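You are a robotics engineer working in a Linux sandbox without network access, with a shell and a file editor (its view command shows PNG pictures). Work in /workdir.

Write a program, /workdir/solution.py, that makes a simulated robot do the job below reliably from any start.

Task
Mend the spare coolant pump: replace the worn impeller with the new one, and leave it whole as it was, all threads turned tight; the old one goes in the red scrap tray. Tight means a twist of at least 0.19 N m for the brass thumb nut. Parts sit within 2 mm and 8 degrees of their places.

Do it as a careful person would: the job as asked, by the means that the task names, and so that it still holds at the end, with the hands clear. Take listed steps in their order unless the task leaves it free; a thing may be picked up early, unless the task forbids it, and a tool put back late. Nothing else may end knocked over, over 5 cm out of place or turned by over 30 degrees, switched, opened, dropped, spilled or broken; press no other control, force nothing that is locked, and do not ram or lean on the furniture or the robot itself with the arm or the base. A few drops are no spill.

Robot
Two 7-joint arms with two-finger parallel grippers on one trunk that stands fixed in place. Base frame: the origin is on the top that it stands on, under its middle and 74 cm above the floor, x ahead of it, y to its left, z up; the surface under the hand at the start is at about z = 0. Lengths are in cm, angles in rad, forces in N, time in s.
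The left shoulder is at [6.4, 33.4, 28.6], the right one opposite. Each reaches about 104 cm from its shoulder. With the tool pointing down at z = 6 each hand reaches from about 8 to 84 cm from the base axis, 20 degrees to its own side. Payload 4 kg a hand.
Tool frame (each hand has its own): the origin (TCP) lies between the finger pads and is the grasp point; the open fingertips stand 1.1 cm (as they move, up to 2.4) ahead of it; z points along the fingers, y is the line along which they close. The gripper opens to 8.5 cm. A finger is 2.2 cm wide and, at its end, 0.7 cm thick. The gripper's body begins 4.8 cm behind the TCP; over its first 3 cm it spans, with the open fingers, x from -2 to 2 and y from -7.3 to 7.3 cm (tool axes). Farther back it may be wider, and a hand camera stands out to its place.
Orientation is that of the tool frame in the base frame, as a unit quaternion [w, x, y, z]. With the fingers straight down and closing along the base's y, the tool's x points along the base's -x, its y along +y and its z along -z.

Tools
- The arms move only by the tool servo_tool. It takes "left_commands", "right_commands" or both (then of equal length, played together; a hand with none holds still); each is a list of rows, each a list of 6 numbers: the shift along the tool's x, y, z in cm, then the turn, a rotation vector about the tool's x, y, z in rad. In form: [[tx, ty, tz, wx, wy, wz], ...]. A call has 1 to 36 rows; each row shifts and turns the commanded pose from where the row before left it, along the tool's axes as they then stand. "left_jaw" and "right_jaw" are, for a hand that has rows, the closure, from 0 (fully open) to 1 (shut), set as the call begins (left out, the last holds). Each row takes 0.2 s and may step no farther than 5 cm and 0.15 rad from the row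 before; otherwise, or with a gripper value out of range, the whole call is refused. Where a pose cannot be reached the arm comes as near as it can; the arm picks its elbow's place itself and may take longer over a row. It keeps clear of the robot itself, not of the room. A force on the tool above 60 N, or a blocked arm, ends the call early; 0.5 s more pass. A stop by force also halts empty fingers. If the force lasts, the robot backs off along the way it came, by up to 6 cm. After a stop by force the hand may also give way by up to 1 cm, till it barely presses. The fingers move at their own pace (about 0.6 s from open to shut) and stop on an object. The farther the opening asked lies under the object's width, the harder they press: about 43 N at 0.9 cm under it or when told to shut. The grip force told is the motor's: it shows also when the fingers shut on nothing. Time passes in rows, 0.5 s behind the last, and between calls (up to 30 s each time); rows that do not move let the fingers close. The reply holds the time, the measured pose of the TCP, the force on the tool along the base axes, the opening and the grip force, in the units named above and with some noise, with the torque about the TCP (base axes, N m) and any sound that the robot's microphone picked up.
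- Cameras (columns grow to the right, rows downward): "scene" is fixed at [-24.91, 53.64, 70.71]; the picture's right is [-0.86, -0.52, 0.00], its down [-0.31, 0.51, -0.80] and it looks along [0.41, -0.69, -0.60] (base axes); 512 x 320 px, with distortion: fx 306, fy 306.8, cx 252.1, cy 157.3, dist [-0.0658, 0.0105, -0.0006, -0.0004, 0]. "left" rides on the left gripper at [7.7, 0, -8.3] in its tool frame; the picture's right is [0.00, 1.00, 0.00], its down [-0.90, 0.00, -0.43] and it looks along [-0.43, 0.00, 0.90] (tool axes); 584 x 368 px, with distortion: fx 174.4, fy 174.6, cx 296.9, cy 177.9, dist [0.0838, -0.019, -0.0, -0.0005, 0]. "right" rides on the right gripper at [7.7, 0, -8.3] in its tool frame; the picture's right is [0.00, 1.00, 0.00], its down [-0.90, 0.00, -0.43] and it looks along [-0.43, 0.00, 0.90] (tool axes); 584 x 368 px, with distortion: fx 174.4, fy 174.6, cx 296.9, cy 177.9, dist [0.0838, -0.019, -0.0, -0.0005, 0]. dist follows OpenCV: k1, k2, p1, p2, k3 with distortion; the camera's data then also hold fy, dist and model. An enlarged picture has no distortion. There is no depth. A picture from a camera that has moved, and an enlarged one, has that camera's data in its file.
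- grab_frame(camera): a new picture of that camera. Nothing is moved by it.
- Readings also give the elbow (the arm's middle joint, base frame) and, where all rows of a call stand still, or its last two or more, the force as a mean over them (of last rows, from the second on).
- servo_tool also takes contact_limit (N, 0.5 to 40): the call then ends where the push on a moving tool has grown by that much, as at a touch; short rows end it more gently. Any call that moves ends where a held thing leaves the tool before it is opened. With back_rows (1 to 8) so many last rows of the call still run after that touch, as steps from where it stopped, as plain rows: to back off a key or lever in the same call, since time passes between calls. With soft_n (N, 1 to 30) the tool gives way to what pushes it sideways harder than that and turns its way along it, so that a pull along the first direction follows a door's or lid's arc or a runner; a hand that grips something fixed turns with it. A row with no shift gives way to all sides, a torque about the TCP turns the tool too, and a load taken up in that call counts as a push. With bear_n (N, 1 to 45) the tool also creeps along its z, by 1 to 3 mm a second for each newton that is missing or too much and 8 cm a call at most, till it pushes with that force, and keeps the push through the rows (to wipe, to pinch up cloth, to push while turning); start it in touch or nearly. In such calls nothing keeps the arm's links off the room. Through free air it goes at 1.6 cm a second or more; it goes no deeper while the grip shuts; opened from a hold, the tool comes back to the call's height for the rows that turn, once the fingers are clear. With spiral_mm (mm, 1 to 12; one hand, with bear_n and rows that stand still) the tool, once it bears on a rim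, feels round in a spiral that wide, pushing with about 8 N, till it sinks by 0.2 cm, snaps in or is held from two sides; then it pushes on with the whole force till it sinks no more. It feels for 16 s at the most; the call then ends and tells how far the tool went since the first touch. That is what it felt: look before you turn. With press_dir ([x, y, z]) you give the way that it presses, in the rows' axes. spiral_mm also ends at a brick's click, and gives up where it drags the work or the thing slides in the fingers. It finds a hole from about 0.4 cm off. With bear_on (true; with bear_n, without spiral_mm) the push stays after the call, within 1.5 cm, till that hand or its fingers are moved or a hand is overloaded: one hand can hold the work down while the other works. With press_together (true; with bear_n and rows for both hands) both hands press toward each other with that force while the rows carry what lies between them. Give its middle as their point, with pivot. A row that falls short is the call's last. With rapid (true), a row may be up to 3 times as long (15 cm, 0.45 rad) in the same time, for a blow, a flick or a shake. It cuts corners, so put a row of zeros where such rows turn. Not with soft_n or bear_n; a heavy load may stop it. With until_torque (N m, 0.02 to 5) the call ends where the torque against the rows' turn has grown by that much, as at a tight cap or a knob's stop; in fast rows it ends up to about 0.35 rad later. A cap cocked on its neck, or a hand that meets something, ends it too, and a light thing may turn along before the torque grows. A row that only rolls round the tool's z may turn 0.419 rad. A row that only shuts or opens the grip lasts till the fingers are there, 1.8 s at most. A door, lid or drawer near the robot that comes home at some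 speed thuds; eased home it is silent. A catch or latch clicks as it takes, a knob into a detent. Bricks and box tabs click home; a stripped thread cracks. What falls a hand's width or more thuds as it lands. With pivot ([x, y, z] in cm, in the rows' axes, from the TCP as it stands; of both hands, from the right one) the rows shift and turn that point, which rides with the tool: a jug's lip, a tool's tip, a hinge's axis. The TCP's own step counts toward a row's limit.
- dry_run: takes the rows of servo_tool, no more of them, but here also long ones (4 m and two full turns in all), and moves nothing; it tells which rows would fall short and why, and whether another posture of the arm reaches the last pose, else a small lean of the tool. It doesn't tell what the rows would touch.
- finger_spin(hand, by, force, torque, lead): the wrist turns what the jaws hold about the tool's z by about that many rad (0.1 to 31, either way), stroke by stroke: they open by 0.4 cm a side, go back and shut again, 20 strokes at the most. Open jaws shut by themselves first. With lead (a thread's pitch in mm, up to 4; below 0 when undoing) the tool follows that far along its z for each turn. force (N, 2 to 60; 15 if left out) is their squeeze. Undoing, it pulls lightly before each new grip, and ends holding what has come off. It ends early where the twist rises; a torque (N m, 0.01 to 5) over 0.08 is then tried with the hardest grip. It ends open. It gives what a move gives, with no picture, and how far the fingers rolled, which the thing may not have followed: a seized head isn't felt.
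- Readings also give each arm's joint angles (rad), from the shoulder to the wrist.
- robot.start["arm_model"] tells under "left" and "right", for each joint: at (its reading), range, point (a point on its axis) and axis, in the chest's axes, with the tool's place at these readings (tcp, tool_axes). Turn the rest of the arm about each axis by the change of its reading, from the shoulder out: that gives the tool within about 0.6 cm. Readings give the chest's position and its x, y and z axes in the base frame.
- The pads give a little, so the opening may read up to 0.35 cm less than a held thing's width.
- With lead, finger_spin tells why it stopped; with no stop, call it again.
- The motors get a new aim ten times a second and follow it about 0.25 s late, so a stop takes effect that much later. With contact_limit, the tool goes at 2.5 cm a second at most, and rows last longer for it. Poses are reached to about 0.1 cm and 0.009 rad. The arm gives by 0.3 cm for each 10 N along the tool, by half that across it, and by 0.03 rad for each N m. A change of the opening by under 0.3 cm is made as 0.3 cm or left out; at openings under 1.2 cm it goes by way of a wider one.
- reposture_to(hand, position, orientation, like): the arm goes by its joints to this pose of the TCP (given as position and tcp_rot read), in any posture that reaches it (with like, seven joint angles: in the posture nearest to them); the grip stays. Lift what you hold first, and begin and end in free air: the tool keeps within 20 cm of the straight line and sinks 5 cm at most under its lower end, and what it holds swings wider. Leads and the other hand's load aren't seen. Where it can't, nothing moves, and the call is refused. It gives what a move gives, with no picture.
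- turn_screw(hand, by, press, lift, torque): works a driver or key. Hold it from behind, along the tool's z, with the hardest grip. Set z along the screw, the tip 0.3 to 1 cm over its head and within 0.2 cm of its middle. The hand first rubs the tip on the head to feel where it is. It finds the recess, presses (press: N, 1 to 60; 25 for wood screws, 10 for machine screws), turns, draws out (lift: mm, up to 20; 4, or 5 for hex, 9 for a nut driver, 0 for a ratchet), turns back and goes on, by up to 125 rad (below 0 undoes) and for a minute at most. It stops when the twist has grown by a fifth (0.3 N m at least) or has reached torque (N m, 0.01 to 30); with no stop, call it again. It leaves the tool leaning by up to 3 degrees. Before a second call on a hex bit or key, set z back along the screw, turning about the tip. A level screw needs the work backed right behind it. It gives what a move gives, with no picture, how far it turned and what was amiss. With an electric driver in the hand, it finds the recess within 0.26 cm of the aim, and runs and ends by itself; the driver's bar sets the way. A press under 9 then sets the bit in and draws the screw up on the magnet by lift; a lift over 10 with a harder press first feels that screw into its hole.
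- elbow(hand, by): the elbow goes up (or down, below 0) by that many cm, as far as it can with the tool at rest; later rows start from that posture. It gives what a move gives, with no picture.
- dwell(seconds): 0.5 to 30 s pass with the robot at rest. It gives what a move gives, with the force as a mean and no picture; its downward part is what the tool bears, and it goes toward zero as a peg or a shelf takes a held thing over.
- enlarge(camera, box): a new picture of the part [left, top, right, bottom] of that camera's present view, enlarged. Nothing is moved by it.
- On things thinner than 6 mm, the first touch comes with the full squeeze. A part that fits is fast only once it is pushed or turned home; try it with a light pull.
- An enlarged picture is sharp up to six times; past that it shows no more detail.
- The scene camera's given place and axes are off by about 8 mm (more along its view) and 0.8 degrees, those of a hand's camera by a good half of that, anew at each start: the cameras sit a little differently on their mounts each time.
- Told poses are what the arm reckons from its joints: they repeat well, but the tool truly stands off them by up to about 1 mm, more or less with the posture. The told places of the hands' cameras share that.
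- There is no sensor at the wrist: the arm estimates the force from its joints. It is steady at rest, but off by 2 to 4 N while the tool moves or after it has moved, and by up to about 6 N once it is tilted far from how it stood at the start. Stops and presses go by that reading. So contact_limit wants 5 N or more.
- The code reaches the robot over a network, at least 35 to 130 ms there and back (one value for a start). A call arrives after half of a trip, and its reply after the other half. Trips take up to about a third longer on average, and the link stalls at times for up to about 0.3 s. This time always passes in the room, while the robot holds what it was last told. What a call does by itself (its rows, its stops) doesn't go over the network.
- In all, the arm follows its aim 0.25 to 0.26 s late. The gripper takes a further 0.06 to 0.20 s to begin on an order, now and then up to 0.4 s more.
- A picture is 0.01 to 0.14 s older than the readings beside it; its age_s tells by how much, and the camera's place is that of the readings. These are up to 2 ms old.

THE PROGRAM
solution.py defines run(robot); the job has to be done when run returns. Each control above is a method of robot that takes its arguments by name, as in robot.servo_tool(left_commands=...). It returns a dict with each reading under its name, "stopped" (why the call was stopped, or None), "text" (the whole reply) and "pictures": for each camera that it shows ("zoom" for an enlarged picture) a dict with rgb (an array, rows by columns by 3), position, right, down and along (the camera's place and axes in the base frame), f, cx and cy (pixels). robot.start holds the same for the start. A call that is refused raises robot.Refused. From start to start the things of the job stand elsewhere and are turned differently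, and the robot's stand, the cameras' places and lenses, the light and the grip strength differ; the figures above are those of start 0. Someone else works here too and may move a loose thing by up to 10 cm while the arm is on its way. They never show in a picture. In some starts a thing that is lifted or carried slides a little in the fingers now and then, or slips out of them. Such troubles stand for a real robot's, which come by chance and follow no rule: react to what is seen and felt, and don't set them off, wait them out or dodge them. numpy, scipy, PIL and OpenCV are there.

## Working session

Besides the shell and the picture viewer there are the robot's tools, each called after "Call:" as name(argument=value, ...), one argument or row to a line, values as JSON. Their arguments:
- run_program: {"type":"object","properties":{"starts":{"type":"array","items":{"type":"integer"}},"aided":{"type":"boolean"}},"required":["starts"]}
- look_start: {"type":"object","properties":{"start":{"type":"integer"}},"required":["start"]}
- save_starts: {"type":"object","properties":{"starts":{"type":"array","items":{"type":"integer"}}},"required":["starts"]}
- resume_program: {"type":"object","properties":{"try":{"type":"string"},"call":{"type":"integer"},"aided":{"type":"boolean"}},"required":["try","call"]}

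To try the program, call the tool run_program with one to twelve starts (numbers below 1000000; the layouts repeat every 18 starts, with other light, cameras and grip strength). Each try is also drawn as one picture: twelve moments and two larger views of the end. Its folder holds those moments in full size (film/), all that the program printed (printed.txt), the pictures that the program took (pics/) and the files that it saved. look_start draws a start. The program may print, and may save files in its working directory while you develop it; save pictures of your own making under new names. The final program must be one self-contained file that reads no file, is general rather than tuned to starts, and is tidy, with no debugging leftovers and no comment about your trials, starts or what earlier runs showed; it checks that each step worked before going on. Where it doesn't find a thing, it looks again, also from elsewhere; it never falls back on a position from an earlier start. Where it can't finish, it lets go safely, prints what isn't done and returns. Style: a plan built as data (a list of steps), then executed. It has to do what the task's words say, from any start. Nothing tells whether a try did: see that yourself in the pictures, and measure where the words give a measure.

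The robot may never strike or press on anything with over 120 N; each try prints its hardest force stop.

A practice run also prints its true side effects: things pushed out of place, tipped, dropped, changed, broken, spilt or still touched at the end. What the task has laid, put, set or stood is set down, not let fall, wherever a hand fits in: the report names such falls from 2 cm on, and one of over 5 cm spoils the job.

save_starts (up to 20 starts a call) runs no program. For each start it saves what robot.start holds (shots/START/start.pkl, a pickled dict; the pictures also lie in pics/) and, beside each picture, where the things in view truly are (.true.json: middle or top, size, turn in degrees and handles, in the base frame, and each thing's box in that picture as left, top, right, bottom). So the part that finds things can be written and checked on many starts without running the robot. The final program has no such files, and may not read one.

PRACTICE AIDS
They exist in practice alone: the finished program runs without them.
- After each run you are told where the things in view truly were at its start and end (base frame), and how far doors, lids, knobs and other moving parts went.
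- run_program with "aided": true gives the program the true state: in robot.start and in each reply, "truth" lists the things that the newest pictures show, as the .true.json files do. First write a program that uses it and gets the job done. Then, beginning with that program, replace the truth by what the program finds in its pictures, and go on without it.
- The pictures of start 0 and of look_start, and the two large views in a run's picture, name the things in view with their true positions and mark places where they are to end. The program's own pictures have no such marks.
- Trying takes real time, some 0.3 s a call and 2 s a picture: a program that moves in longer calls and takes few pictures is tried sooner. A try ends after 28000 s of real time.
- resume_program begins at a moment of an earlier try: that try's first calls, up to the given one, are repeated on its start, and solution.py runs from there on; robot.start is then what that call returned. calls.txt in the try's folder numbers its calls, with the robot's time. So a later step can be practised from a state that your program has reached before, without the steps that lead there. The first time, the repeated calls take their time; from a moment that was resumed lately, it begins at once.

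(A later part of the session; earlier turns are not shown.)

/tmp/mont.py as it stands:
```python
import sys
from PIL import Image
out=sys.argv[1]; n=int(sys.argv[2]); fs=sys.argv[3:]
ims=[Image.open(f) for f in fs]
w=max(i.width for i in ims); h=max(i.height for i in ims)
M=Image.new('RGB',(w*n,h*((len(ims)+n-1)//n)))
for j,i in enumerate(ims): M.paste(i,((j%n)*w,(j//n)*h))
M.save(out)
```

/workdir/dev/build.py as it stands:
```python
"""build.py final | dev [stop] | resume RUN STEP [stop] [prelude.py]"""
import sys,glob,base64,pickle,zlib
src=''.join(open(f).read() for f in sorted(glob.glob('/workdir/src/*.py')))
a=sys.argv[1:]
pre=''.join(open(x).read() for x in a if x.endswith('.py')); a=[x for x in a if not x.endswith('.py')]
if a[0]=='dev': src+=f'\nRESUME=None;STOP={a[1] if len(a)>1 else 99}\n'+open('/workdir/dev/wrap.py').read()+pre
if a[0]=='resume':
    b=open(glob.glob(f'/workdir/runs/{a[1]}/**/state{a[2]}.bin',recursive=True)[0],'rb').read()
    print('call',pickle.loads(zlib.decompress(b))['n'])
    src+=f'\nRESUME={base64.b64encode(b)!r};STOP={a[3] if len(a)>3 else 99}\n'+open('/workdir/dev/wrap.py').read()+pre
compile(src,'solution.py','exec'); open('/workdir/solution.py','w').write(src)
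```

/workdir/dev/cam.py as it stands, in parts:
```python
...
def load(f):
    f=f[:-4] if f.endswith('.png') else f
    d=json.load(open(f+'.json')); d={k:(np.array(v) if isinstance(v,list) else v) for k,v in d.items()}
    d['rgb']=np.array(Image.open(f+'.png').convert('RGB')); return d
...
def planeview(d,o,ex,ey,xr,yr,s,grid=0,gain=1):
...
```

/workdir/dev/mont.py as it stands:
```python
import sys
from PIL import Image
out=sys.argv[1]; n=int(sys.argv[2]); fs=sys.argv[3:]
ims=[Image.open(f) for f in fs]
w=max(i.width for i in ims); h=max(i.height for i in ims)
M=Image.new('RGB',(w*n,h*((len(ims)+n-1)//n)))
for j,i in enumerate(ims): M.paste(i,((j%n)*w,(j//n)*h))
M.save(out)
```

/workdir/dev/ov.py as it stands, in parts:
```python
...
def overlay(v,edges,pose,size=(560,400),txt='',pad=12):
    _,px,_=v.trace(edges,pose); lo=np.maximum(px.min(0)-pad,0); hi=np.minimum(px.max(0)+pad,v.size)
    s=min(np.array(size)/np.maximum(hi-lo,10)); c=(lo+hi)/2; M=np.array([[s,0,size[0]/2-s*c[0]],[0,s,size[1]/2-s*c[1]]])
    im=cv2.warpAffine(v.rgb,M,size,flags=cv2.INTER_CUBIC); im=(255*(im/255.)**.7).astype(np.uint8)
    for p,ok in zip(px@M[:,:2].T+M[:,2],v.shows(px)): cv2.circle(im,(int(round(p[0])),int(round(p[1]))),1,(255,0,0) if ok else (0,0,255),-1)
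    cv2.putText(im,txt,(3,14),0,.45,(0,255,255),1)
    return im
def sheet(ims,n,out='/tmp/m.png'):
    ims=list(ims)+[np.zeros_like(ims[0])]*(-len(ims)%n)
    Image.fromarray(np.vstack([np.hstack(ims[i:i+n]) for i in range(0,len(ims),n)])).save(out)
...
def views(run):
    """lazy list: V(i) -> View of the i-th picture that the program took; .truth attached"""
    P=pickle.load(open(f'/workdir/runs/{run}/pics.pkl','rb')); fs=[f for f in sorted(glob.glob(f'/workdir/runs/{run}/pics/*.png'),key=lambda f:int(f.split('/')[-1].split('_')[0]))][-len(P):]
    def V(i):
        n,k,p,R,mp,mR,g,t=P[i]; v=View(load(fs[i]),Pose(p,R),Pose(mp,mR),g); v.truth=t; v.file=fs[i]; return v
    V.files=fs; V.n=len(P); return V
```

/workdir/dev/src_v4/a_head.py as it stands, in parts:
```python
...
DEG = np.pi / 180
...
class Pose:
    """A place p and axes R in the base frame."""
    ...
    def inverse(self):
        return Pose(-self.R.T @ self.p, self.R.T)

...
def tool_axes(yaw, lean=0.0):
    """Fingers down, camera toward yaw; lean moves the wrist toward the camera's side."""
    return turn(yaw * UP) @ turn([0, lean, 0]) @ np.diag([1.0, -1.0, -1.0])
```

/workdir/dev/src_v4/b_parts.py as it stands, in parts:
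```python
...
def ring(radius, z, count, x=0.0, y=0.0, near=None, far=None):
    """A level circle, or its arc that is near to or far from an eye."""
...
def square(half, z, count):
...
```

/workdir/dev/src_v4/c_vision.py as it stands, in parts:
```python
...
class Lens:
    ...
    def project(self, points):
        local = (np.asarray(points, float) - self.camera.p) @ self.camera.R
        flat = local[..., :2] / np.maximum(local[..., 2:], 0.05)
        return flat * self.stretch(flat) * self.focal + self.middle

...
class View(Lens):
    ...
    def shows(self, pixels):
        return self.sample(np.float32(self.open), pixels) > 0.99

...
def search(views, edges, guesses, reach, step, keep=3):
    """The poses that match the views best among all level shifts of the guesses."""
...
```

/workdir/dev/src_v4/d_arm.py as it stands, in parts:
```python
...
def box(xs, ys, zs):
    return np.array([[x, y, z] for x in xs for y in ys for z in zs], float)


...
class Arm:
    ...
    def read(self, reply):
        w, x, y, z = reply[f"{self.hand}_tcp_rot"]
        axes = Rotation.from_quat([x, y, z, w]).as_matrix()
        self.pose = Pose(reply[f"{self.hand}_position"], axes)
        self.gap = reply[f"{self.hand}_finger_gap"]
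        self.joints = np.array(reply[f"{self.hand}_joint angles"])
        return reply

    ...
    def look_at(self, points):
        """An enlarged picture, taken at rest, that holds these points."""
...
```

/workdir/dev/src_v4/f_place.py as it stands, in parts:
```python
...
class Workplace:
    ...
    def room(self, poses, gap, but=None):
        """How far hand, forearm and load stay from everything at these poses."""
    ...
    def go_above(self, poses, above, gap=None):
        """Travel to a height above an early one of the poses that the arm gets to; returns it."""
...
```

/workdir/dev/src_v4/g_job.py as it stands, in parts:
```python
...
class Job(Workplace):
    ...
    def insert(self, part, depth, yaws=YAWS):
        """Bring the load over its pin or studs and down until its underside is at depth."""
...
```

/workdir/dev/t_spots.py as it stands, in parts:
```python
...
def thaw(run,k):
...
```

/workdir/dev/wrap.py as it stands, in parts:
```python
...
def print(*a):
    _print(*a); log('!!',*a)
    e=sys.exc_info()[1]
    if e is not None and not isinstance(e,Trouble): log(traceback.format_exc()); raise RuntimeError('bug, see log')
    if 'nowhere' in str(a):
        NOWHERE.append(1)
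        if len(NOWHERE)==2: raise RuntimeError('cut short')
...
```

View /workdir/runs/041_start215/film.png

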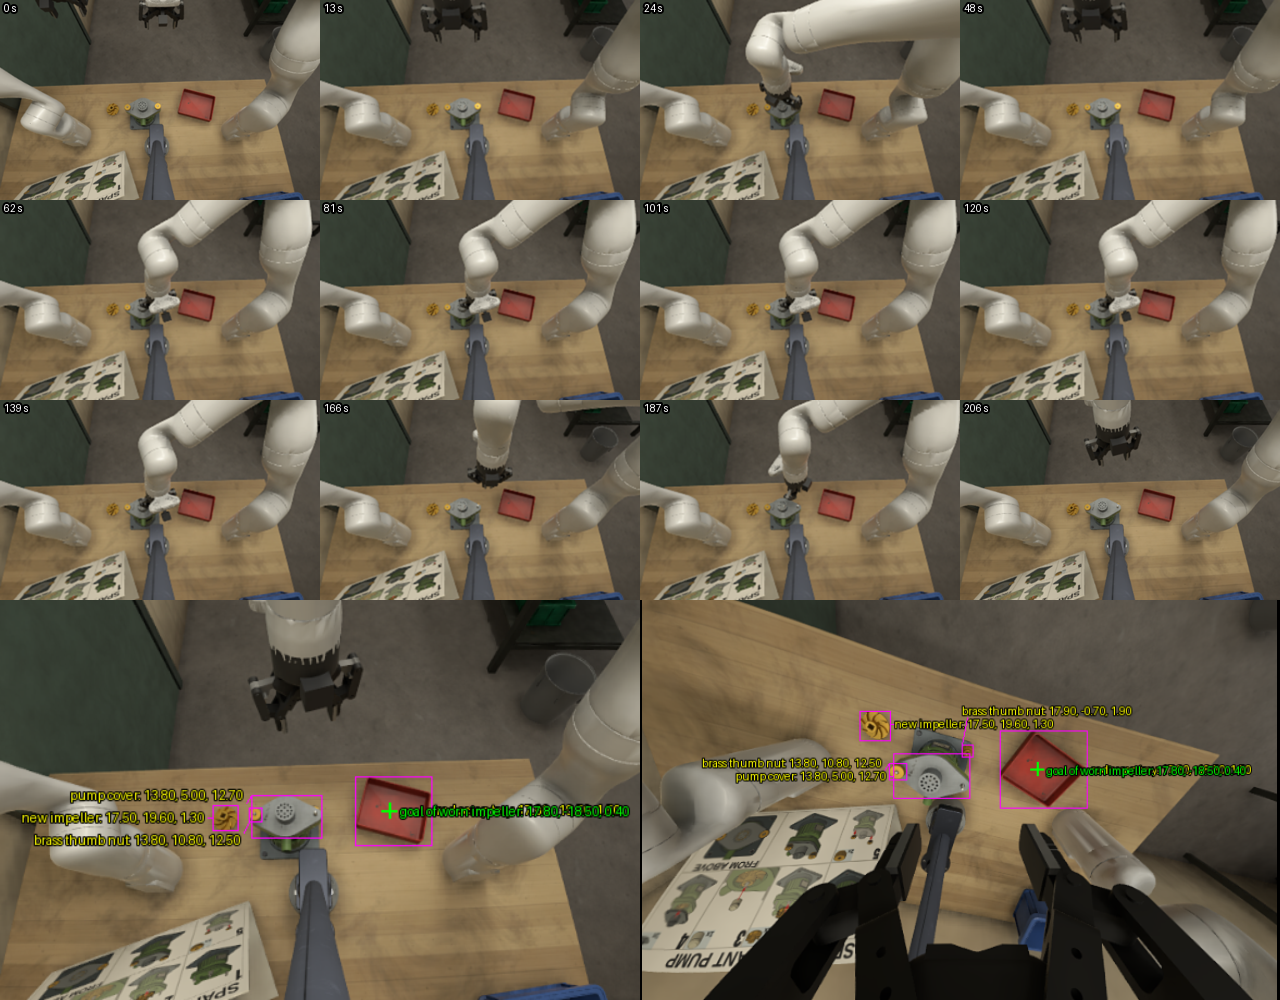

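```bash
cd /workdir; cat dev/wrap.py; cat dev/t_spots.py | head -40; cat dev/inject.py
```

```text
# ======== dev wrapper (not part of the final program)
import sys, pickle, base64, zlib, traceback, time
np.set_printoptions(precision=2, suppress=True, linewidth=200)
LOG=[]
def log(*a): LOG.append(' '.join(str(x) for x in a))
def ps(p): return 'None' if p is None else f'{p.p} y{p.yaw/DEG:.1f} t{min(p.tilt,np.pi-p.tilt)/DEG:.1f}'
class Shim:
    def __init__(s, robot, start, n=0):
        s._r=robot; s.start=start; s.Refused=robot.Refused; s.truth=[]; s.n=n; s.t=0; s.pics=[]; s.job=None
    def __getattr__(s,n):
        f=getattr(s._r,n)
        def g(**k):
            try: r=f(**k)
            except s.Refused as e:
                s.n+=1; log(f'  #{s.n} {n} REFUSED',str(e)[:200]); raise
            s.n+=1; s.t=r.get('clock',s.t); h=k.get('hand') or ('left' if 'left_commands' in k else 'right' if 'right_commands' in k else s.job.arm.hand)
            if r.get('truth'): s.truth=r['truth']
            if n=='dry_run':
                if 'fall short' in r['text']: log(f'  #{s.n} dry',len(k[h+'_commands']),r['text'][-170:])
            elif n in('enlarge','grab_frame'):
                A=s.job.arm; s.pics.append((s.n,n,A.pose.p,A.pose.R,A.mount.p,A.mount.R,A.gap,s.truth)); log(f'  #{s.n} {n} pic{len(s.pics)-1}')
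            elif n!='dwell':
                w,x,y,z=r[h+'_tcp_rot']; P=Pose(r[h+'_position'],Rotation.from_quat([x,y,z,w]).as_matrix())
                ex=[l[:110] for l in r['text'].split('\n') if not l.startswith(('left','right','chest','clock','head'))]
                log(f'  #{s.n} t{s.t} {n[:5]} {h[0]}',len(k.get(h+'_commands',[])),ps(P),'F',np.array(r[h+'_ft_force']),'g',r[h+'_finger_gap'],round(r[h+'_finger_force']),'e%.0f'%r[h+'_elbow'][2],ex or '')
            return r
        return g
TN={'near nut':'brass thumb nut','far nut':'brass thumb nut','cover':'pump cover','cap':'white shaft cap'}
def tr(job,name): return [(t.get('centre',t.get('top')),t['yaw'],t.get('tilt')) for t in job.arm.robot.truth if t['name']==TN.get(name,name)]
def after(cls,name,fn):
    f=getattr(cls,name)
    def g(s,*a,**k):
        r=f(s,*a,**k)
        try: fn(s,r,*a)
        except Exception as e: log('HOOK',name,e)
        return r
    setattr(cls,name,g)
_locate=locate
def locate(v,e,g,*a):
    r=_locate(v,e,g,*a); log('    locate',getattr(e,'__name__','?'),ps(r[0]),'sup %.2f'%r[1],'d',r[0].p-g[0].p); return r
_any=any_way_up
def any_way_up(v,p,m):
    r=_any(v,p,m); log('    any',len(v),p.name,r[0]([0,0,p.height/2]),'t%.0f sup %.2f'%(r[0].tilt/DEG,r[1])); return r
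after(Workplace,'examine',lambda s,r,p,pl:log('    examine',p.name,pl,'->',r and f'{r([0,0,p.height/2])} t{r.tilt/DEG:.0f} b{bearing(r.R[:,2])/DEG:.0f}','true',tr(s,p.name)))
after(Workplace,'inspect',lambda s,r,p,*a:log('    inspect',p.name,ps(r),'true',tr(s,p.name)))
def _route(s,r,g,t):
    if r and s.load:
        P=np.array([s.pump.inverse()((p*s.held).p) for p in [s.arm.pose,*r]]); d=np.diff(P,axis=0); keep=length(d)>.05; d=d[keep]; P=np.vstack([P[:1],P[1:][keep]]); u=d/length(d)[:,None]
        c=[0]+[k+1 for k in range(len(u)-1) if u[k]@u[k+1]<.995]+[len(P)-1]
        log('    carry',s.load.name,'%.0f'%length(d).sum(),*['(%.0f,%.0f,%.0f)'%tuple(P[k]) for k in c],'rows',len(r))
after(Workplace,'route',_route)
after(Job,'measure_load',lambda s,r,*a:log('    held',r,ps(s.held),'true',tr(s,s.load.name)))
after(Workplace,'calibrate',lambda s,r:log('    calib',ps(s.pump),s.arm.mount.p,'true',tr(s,'cover'),'strangers',len(s.strangers)))
_print=print
NOWHERE=[]
def print(*a):
    _print(*a); log('!!',*a)
    e=sys.exc_info()[1]
    if e is not None and not isinstance(e,Trouble): log(traceback.format_exc()); raise RuntimeError('bug, see log')
    if 'nowhere' in str(a):
        NOWHERE.append(1)
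        if len(NOWHERE)==2: raise RuntimeError('cut short')
def freeze(job,k):
    R=job.arm.robot
    def enc(v):
        if isinstance(v,Pose): return ('Pose',v.p,v.R)
        return v
    st={k_:v for k_,v in R.start.items() if k_!='pictures'}; st['pictures']={c:dict(p,rgb=np.zeros_like(p['rgb'])) for c,p in R.start['pictures'].items()}
    D=lambda o,skip:{a:enc(v) for a,v in vars(o).items() if a not in skip and type(v).__name__!='function'}
    return zlib.compress(pickle.dumps(dict(k=k,n=R.n,start=st,hand=job.arm.hand,arms=[D(a,('robot','picture')) for a in job.arms],bench=D(job.bench,('cells',)),
        parts={n:dict(pose=enc(p.pose),lost=p.lost,tumbled=p.tumbled) for n,p in job.parts.items()},job=D(job,('arms','arm','other','parts','bench','load','robot','dice','move')))))
def run(robot):
    k0=0
    if RESUME:
        S=pickle.loads(zlib.decompress(base64.b64decode(RESUME))); R=Shim(robot,S['start'],S['n']); job=Job(R); k0=S['k']
        def put(o,d):
            for a,v in d.items(): setattr(o,a,Pose(*v[1:]) if isinstance(v,tuple) and v and isinstance(v[0],str) and v[0]=='Pose' else v)
        for a,d in zip(job.arms,S['arms']): put(a,d)
        job.arm,job.other=sorted(job.arms,key=lambda a:a.hand!=S['hand']); put(job.bench,S['bench']); put(job,S['job'])
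        for n,d in S['parts'].items(): put(job.parts[n],d)
    else:
        R=Shim(robot,robot.start); job=Job(R)
    R.job=job
    try:
        if 'prelude' in globals(): prelude(job)
        for k in range(k0,min(STOP,len(PLAN))):
            open(f'state{k}.bin','wb').write(freeze(job,k)); log(f'== step {k} {PLAN[k][0]} at call {R.n} t {R.t} cpu {time.process_time():.0f}')
            if not carry_out(job,*PLAN[k]): print('GAVE UP at',k); break
        else:
            open(f'state{STOP}.bin','wb').write(freeze(job,STOP)); print('done')
    except RuntimeError as e: _print('DEV STOP',e)
    except Exception: log(traceback.format_exc()); _print('CRASH, see log')
    open('log.txt','w').write('\n'.join(LOG)+'\n'); pickle.dump(R.pics,open('pics.pkl','wb'))
exec(open('/workdir/dev/ov.py').read())
import zlib
def thaw(run,k):
    S=pickle.loads(zlib.decompress(open(f'/workdir/runs/{run}/state{k}.bin','rb').read()))
    class R: start=S['start']; Refused=KeyError
    job=Job(R)
    def put(o,d):
        for a,v in d.items(): setattr(o,a,Pose(*v[1:]) if isinstance(v,tuple) and v and isinstance(v[0],str) and v[0]=='Pose' else v)
    for a,d in zip(job.arms,S['arms']): put(a,d)
    job.arm,job.other=sorted(job.arms,key=lambda a:a.hand!=S['hand']); put(job.bench,S['bench']); put(job,S['job'])
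    for n,d in S['parts'].items(): put(job.parts[n],d)
    return job
if __name__=='__main__':
  ims=[]
  for run,k in [(f'038_start{s}',4) for s in range(112,124)]+[(f'037_start{s}',1) for s in range(106,112)]:
    job=thaw(run,k); B=job.bench; cover=job.parts['cover']
    im=np.zeros(B.bare.shape+(3,),np.uint8); im[B.top]=(90,90,90); im[B.bare]=(190,160,110); im[B.covered&B.top]=(40,40,120)
    for sol,c in ((job.strangers,(120,40,120)),(job.things(),(40,140,40))):
        if sol: im[level_distances(B.cells,sol).min(-1)<0.2]=c
    for n,c in (('near nut',(255,255,0)),('far nut',(255,128,0)),('cover',(0,200,255)),('cap',(255,255,255))):
        part=job.parts[n]; job.load=part
        kept=job.free_spots(cover)[:1] if part is not cover and job.on_seat(cover) else []
        sp=job.free_spots(part,part_solids(cover,kept[0][0]) if kept else [])
        opts={part.grip(y,0,s):(s,cost+.4*abs(y)) for s,cost in sp[:12] for y in YAWS[::2]}; job.held=part.grip(0,0,sp[0][0]).inverse()*upright(sp[0][0].p,np.pi/2)
        best=job.ranked([(g,v[1]) for g,v in opts.items()],part.opening)[0]; part.pose=opts[best][0]; job.load=None
        im[level_distances(B.cells,part_solids(part,part.pose)).min(-1)<0.2]=c
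    im=np.ascontiguousarray(im[10:160,50:250][::-1,::-1]); cv2.putText(im,str(int(run[9:])%18),(3,14),0,.45,(0,255,255),1); ims.append(im)
  sheet(ims,6)

def prelude(job):
    """practice only: drop the load at random moments, mostly over the pump"""
    rng=np.random.default_rng(int(np.asarray(job.arm.robot._r.start['pictures']['scene']['rgb'],np.int64).sum())+SALT)
    plain=job.move; left=[DROPS]
    def move(*poses,**o):
        if job.load and len(poses)>3 and left[0] and job.failures==0 and not job.load.tumbled and rng.random()<RATE.get(job.load.name,.4):
            path=[job.arm.pose,*poses]
            fine=[(k,between(a,b,s)) for k,(a,b) in enumerate(zip(path,path[1:])) for s in np.arange(0,1,1/max(1,length(a.p-b.p)))]
            fine=[f for f in fine if length(((f[1]*job.held).p-job.pump.p)[:2])<7.5]
            if fine:
                k,P=fine[rng.integers(len(fine))]; left[0]-=1
                plain(*poses[:k],P,**o); L=job.arm.pose*job.held
                print('INJECT',job.load.name,np.round(job.pump.inverse()(L.p),1))
                job.arm.move(*poses[k:k+2],gap=job.load.width+1.0); job.arm.set_gap(0); job.check_load()
        return plain(*poses,**o)
    job.move=move
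DROPS=3; SALT=0; RATE={'cover':.12}
```

```bash
cd /workdir; P=runs/041_start215/pics; python3 dev/mont.py /tmp/m.png 2 $P/101_right.png $P/103_zoom.png $P/107_zoom.png $P/112_zoom.png; cat dev/ov.py
```

```text
import sys,glob; sys.path.insert(0,'/workdir/dev')
from cam import load
from PIL import Image
for f in sorted(glob.glob('/workdir/src/*.py')): exec(open(f).read())
np.set_printoptions(precision=3, suppress=True, linewidth=170)
Z=lambda r:sorted(glob.glob(f'/workdir/runs/{r}/pics/*zoom.png'))
def overlay(v,edges,pose,size=(560,400),txt='',pad=12):
    _,px,_=v.trace(edges,pose); lo=np.maximum(px.min(0)-pad,0); hi=np.minimum(px.max(0)+pad,v.size)
    s=min(np.array(size)/np.maximum(hi-lo,10)); c=(lo+hi)/2; M=np.array([[s,0,size[0]/2-s*c[0]],[0,s,size[1]/2-s*c[1]]])
    im=cv2.warpAffine(v.rgb,M,size,flags=cv2.INTER_CUBIC); im=(255*(im/255.)**.7).astype(np.uint8)
    for p,ok in zip(px@M[:,:2].T+M[:,2],v.shows(px)): cv2.circle(im,(int(round(p[0])),int(round(p[1]))),1,(255,0,0) if ok else (0,0,255),-1)
    cv2.putText(im,txt,(3,14),0,.45,(0,255,255),1)
    return im
def sheet(ims,n,out='/tmp/m.png'):
    ims=list(ims)+[np.zeros_like(ims[0])]*(-len(ims)%n)
    Image.fromarray(np.vstack([np.hstack(ims[i:i+n]) for i in range(0,len(ims),n)])).save(out)
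import pickle
def views(run):
    """lazy list: V(i) -> View of the i-th picture that the program took; .truth attached"""
    P=pickle.load(open(f'/workdir/runs/{run}/pics.pkl','rb')); fs=[f for f in sorted(glob.glob(f'/workdir/runs/{run}/pics/*.png'),key=lambda f:int(f.split('/')[-1].split('_')[0]))][-len(P):]
    def V(i):
        n,k,p,R,mp,mR,g,t=P[i]; v=View(load(fs[i]),Pose(p,R),Pose(mp,mR),g); v.truth=t; v.file=fs[i]; return v
    V.files=fs; V.n=len(P); return V
```

View /tmp/m.png

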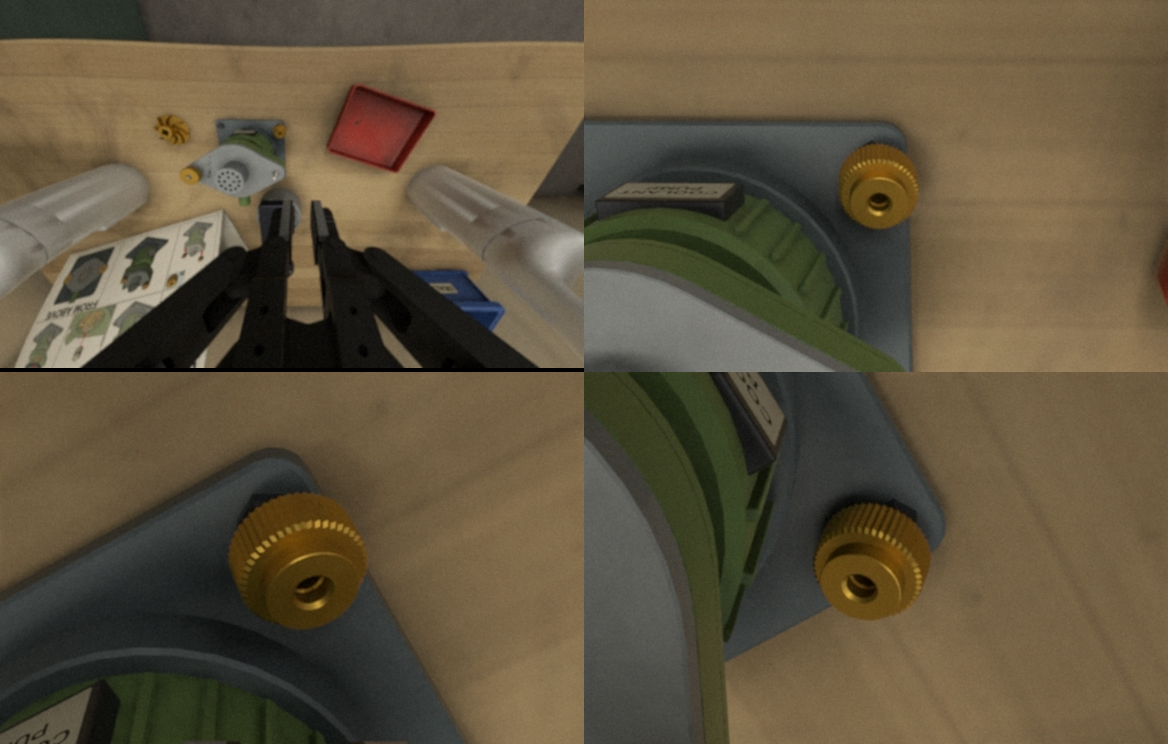

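```bash
cd /workdir; cat dev/cam.py; cat > /tmp/land.py <<'E'
import glob,re,numpy as np
for f in sorted(glob.glob('/workdir/runs/0*/log.txt')):
    L=open(f).read().split('\n'); pump=None; pend=None
    for l in L:
        m=re.search(r'calib \[([^\]]*)\] y(\S+)',l)
        if m: pump=(np.array(m.group(1).split(),float),np.radians(float(m.group(2))))
        if 'slipped out' in l and l.startswith('!!'): pend=l
        if 'nowhere' in l and pend: print(f.split('/')[-2],'NOWHERE',pend[-45:-26]); pend=None
        m=re.search(r'examine (.*?) \[.*-> \[([^\]]*)\] t(\d+)',l)
        if m and pend and pump:
            p=np.array(m.group(2).split(),float)-pump[0]; c,s=np.cos(pump[1]),np.sin(pump[1])
            print(f.split('/')[-2],m.group(1),'(%.1f,%.1f,%.1f) r%.1f'%(c*p[0]+s*p[1],-s*p[0]+c*p[1],p[2],np.hypot(*p[:2])),'t',m.group(3)); pend=None
E
python3 /tmp/land.py
```

```text
import json, numpy as np, cv2
from PIL import Image
np.set_printoptions(precision=3, suppress=True, linewidth=160)
def load(f):
    f=f[:-4] if f.endswith('.png') else f
    d=json.load(open(f+'.json')); d={k:(np.array(v) if isinstance(v,list) else v) for k,v in d.items()}
    d['rgb']=np.array(Image.open(f+'.png').convert('RGB')); return d
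def K(d): return np.array([[d['f'],0,d['cx']],[0,d.get('fy',d['f']),d['cy']],[0,0,1.]])
def ray(d,uv):
    n=cv2.undistortPoints(np.array(uv,float).reshape(-1,1,2),K(d),np.array(d.get('dist',np.zeros(5)),float)).reshape(-1,2)
    return n[:,:1]*d['right']+n[:,1:]*d['down']+d['along']
def onplane(d,uv,ax,val):
    r=ray(d,uv); t=(val-d['position'][ax])/r[:,ax]; return d['position']+r*t[:,None]
def proj(d,P):
    v=np.array(P,float)-d['position']; c=np.stack([v@d['right'],v@d['down'],v@d['along']],-1)
    x,y=c[...,0]/c[...,2],c[...,1]/c[...,2]
    k=d.get('dist',np.zeros(5)); r2=x*x+y*y; g=1+k[0]*r2+k[1]*r2**2
    return np.stack([d['f']*(x*g+2*k[2]*x*y+k[3]*(r2+2*x*x))+d['cx'],d.get('fy',d['f'])*(y*g+k[2]*(r2+2*y*y)+2*k[3]*x*y)+d['cy']],-1)
def planeview(d,o,ex,ey,xr,yr,s,grid=0,gain=1):
    X,Y=np.meshgrid(np.arange(xr[0],xr[1],1/s),np.arange(yr[1],yr[0],-1/s))
    uv=proj(d,np.array(o)+X[...,None]*np.array(ex)+Y[...,None]*np.array(ey)).astype(np.float32)
    im=cv2.remap(d['rgb'],uv[...,0],uv[...,1],cv2.INTER_CUBIC)
    im=(255*(im/255.)**(1/gain)).astype(np.uint8)
    if grid:
        o=im.copy()
        for x in np.arange(np.ceil(xr[0]/grid)*grid,xr[1],grid):
            c=int(round((x-xr[0])*s)); cv2.line(o,(c,0),(c,im.shape[0]),(0,255,255),1); cv2.putText(im,'%g'%x,(c,10),0,.35,(255,255,0),1)
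        for y in np.arange(np.ceil(yr[0]/grid)*grid,yr[1],grid):
            c=int(round((yr[1]-y)*s)); cv2.line(o,(0,c),(im.shape[1],c),(0,255,255),1); cv2.putText(im,'%g'%y,(0,c),0,.35,(255,255,0),1)
        im=cv2.addWeighted(im,.8,o,.2,0)
    return im
028_start10 NOWHERE shaft cap: the cap 
028_start8 NOWHERE  the worn impeller 
032_start1 cap (-2.2,-0.1,11.4) r2.2 t 101
032_start10 worn impeller (-13.6,1.6,1.5) r13.7 t 147
032_start10 new impeller (12.1,-16.2,1.3) r20.2 t 1
032_start10 cap (7.4,-10.4,0.8) r12.8 t 88
032_start12 NOWHERE  the worn impeller 
032_start14 cap (9.7,-3.2,0.7) r10.2 t 1
032_start14 new impeller (1.3,-0.7,11.2) r1.5 t 156
032_start15 NOWHERE  nut: the near nut 
032_start16 cap (1.5,-1.8,11.3) r2.3 t 139
032_start16 new impeller (0.0,0.1,10.6) r0.1 t 4
032_start16 NOWHERE tight: the far nut 
032_start17 near nut (-8.3,-7.9,0.8) r11.4 t 178
032_start17 near nut (4.1,-11.7,0.7) r12.4 t 2
032_start17 worn impeller (-15.7,-12.7,1.3) r20.2 t 0
032_start17 NOWHERE ight: the near nut 
032_start3 cover (-13.6,23.4,2.0) r27.0 t 173
032_start3 cap (0.3,2.4,11.4) r2.4 t 67
032_start6 near nut (-5.8,0.0,13.1) r5.8 t 2
032_start8 near nut (-5.8,-0.0,13.0) r5.8 t 2
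032_start8 far nut (17.0,18.6,0.7) r25.2 t 8
032_start8 cover (6.1,19.5,2.6) r20.4 t 180
032_start8 near nut (-9.9,11.4,0.7) r15.1 t 2
033_start21 NOWHERE e cover: the cover 
033_start24 NOWHERE r nut: the far nut 
033_start25 NOWHERE e cover: the cover 
033_start33 NOWHERE tight: the far nut 
036_start21 new impeller (0.6,14.5,1.3) r14.5 t 0
036_start24 far nut (10.9,-8.7,0.7) r13.9 t 6
036_start27 far nut (9.3,-11.2,0.8) r14.6 t 3
036_start27 cover (-1.3,12.1,1.7) r12.2 t 0
036_start27 new impeller (-1.5,17.3,1.9) r17.4 t 13
036_start33 cover (-0.3,0.8,14.2) r0.9 t 12
036_start38 worn impeller (-0.0,0.0,10.7) r0.0 t 2
037_start104 cap (13.5,-8.0,0.7) r15.7 t 179
037_start104 new impeller (17.3,-4.5,1.4) r17.9 t 1
037_start108 far nut (15.5,12.9,0.8) r20.2 t 2
037_start109 cover (-16.6,-8.1,1.7) r18.5 t 0
038_start112 near nut (-6.3,19.2,0.8) r20.2 t 3
038_start112 far nut (14.0,-8.1,0.8) r16.1 t 178
038_start112 new impeller (6.8,-8.9,1.4) r11.2 t 2
038_start112 new impeller (16.3,6.8,1.4) r17.7 t 2
038_start113 new impeller (18.0,6.0,1.3) r19.0 t 1
038_start115 worn impeller (12.7,-6.2,1.3) r14.1 t 0
038_start115 worn impeller (12.7,-6.2,1.3) r14.1 t 0
038_start115 new impeller (14.6,6.0,1.3) r15.7 t 0
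038_start116 NOWHERE  nut: the near nut 
038_start118 new impeller (15.2,-3.7,1.5) r15.7 t 3
038_start120 far nut (7.0,-9.3,0.9) r11.6 t 2
038_start122 cap (-1.7,8.9,10.4) r9.0 t 91
039_start115 near nut (-9.8,-10.2,0.8) r14.1 t 2
039_start122 new impeller (17.9,-4.5,1.3) r18.5 t 1
039_start135 new impeller (10.0,-6.6,1.4) r12.0 t 0
```

```bash
cd /workdir; cat > /tmp/pl.py <<'E'
import sys; sys.path.insert(0,'/workdir/dev')
from cam import *
rows=[]
for z in (0.6,0.8,1.0):
    rows.append(np.hstack([planeview(load(f'/workdir/runs/041_start215/pics/{n}_zoom'),[13.8,5,z],[1,0,0],[0,1,0],(0,8),(-8,-1),45,1,1.6) for n in (103,107,112)]))
Image.fromarray(np.vstack(rows)).save('/tmp/m.png')
E
python3 /tmp/pl.py
```

```text
(no output)
```

View /tmp/m.png

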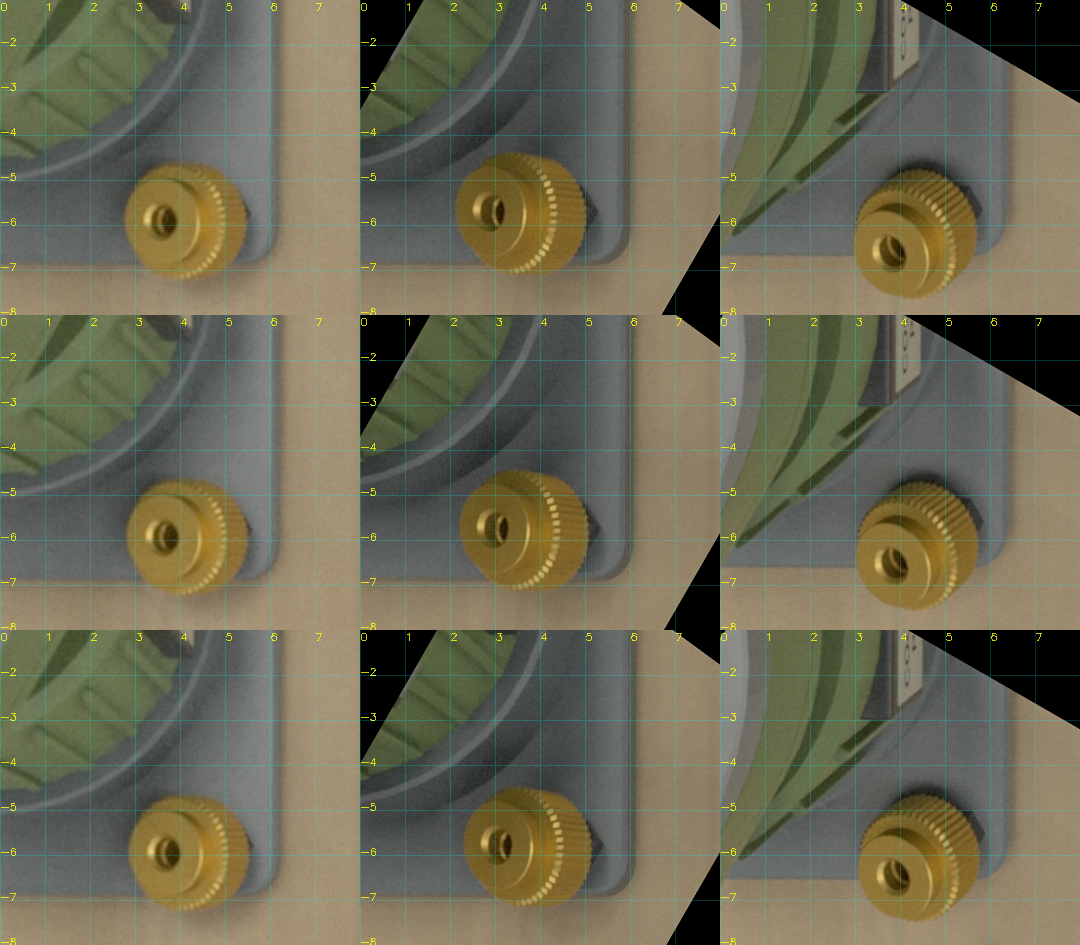

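```bash
cd /workdir; cat > /tmp/pl2.py <<'E'
exec(open('/workdir/dev/t_spots.py').read().split("if __name__")[0])
ims=[]
for run in ('039_start130','039_start131','039_start135','039_start115','039_start122','039_start137'):
    job=thaw(run,4); V=views(run)
    for i,f in enumerate(V.files):
        if 'zoom' in f or i<12: continue
        v=V(i); c=job.pump.inverse()(v.camera.p)
        px=v.project(job.pump(box((-7,7),(-7,7),(0,12))))
        if c[2]<24 and v.shows(px).mean()>0.8:
            ims.append(overlay(v,lambda eye:np.vstack([square(np.array([6.7,6.1,0]),0.8,12)]+[ring(0.6,1.3,8,x,y) for x in (-5.5,5.5) for y in (-4.9,4.9)]+[ring(0.1,12,2)]),job.pump,(400,330),f'{run[-3:]}/{i} {np.round(c)}'))
print(len(ims)); sheet(ims[:12],4)
E
python3 /tmp/pl2.py
```

```text
0Traceback (most recent call last):
  File "/tmp/pl2.py", line 11, in <module>
    print(len(ims)); sheet(ims[:12],4)
                     ~~~~~^^^^^^^^^^^^
  File "<string>", line 15, in sheet
IndexError: list index out of range
```

View /tmp/m.png

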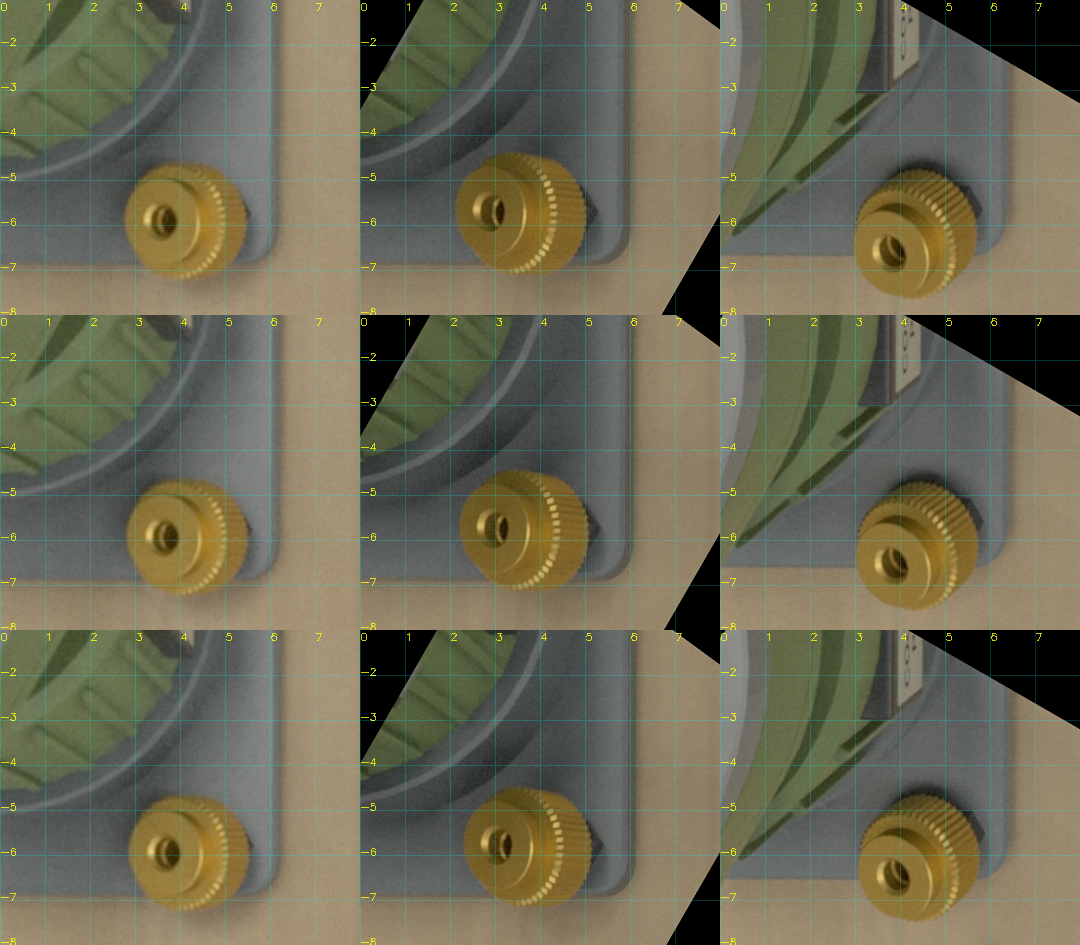

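```bash
cd /workdir; cat > dev/p5.py <<'E'

def prelude(job):
    """photograph the pump from the side"""
    P=job.pump.p
    for dx,dy,z,yaw in ((9,0,14,0),(9,9,12,45),(14,0,6,0),(8,-8,14,-45),(3,12,8,75)):
        pose=Pose(P+[dx,dy,z],tool_axes(yaw*DEG))
        print(job.room([pose],3))
        if job.room([pose],3)>0.5:
            with suppress(OutOfReach):
                job.go_above([pose],0,3); job.arm.look_at(job.pump(box((-7,7),(-6,6),(0,12)))); job.arm.look_at(P+box((3,7),(3,7),(0,2)))
E
python3 dev/build.py resume 039_start130 4 4 dev/p5.py
```

```text
call 43
```

Call:
resume_program(
  try="039_start130",
  call=43,
)

```text
start 130: the program ran to its end; ended at 85 s after 30 calls; force stops 0; side effects: none; picture: runs/042_start130/film.png
truly, at the start (base frame, cm): new impeller middle [15.6, -26.3, 1.3], turned 104.0 degrees; pump cover middle [11.2, -10.0, 12.7], turned -90.0 degrees; brass thumb nut middle [11.2, -4.2, 12.5], turned -90.0 degrees; brass thumb nut middle [11.2, -15.8, 12.5], turned -90.0 degrees; red scrap tray top [24.3, 10.6, 0.4], turned -114.0 degrees; leaflet middle [42.0, -31.5, 13.3], turned -110.0 degrees; red scrap tray middle [24.3, 10.6, 1.5], turned -114.0 degrees
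truly, at the end (base frame, cm): new impeller middle [15.6, -26.3, 1.3], turned 104.0 degrees; pump cover middle [11.2, -10.0, 12.7], turned -90.0 degrees; brass thumb nut middle [11.2, -4.2, 12.5], turned -90.0 degrees; brass thumb nut middle [11.2, -15.8, 12.5], turned -90.0 degrees; red scrap tray top [24.3, 10.6, 0.4], turned -114.0 degrees; red scrap tray middle [24.3, 10.6, 1.5], turned -114.0 degrees; leaflet middle [42.0, -31.5, 13.3], turned -110.0 degrees
1.7771664641267906
5.8864530136850535
3.166851871311721
5.061635912941453
2.007067129995363
done
```

```bash
cd /workdir; cp dev/final_v4.py solution.py; cat > /tmp/pl2.py <<'E'
exec(open('/workdir/dev/t_spots.py').read().split("if __name__")[0])
ims=[]
job=thaw('039_start130',4); V=views('042_start130')
for i,f in enumerate(V.files):
    v=V(i); c=job.pump.inverse()(v.camera.p)
    ims.append(overlay(v,lambda eye:np.vstack([square(np.array([6.7,6.1,0]),0.8,12)]+[ring(0.6,1.3,8,x,y) for x in (-5.5,5.5) for y in (-4.9,4.9)]+[ring(7,12,2)]),job.pump,(520,330),f'{i} {np.round(c)}',400))
print(len(ims)); sheet(ims[:9],3)
E
python3 /tmp/pl2.py
```

```text
10
```

View /tmp/m.png

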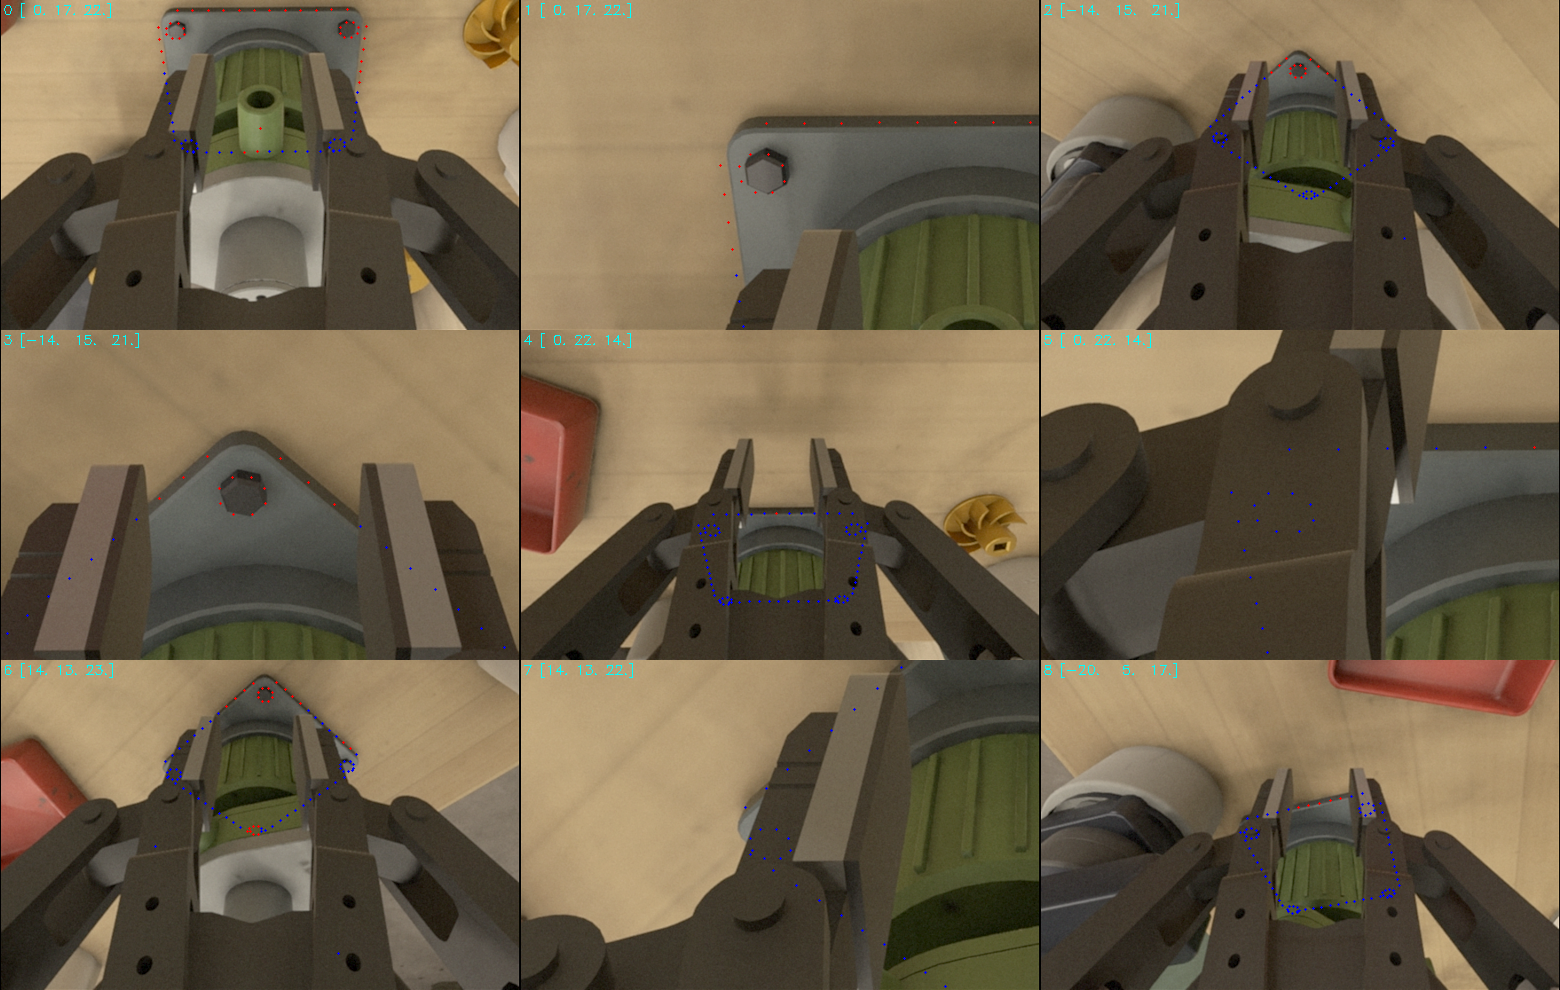

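```bash
cd /workdir; cat > /tmp/pl3.py <<'E'
exec(open('/workdir/dev/t_spots.py').read().split("if __name__")[0])
job=thaw('039_start130',4); V=views('042_start130')
ims=[]
for zp,zb in ((0.8,1.2),(1.0,1.4)):
  for i in (1,3):
    v=V(i)
    e=lambda eye:np.vstack([square(np.array([6.5,6.0,0]),zp,60),square(np.array([6.5,6.0,0]),0,60),ring(5,zp,120),ring(5,zp+0.8,120)]+[ring(0.55,zb,16,x,y) for x in (-5.4,5.4) for y in (-4.9,4.9)])
    ims.append(overlay(v,e,job.pump,(780,490),f'{i} {zp}',400))
sheet(ims,2)
E
python3 /tmp/pl3.py
```

```text
(no output)
```

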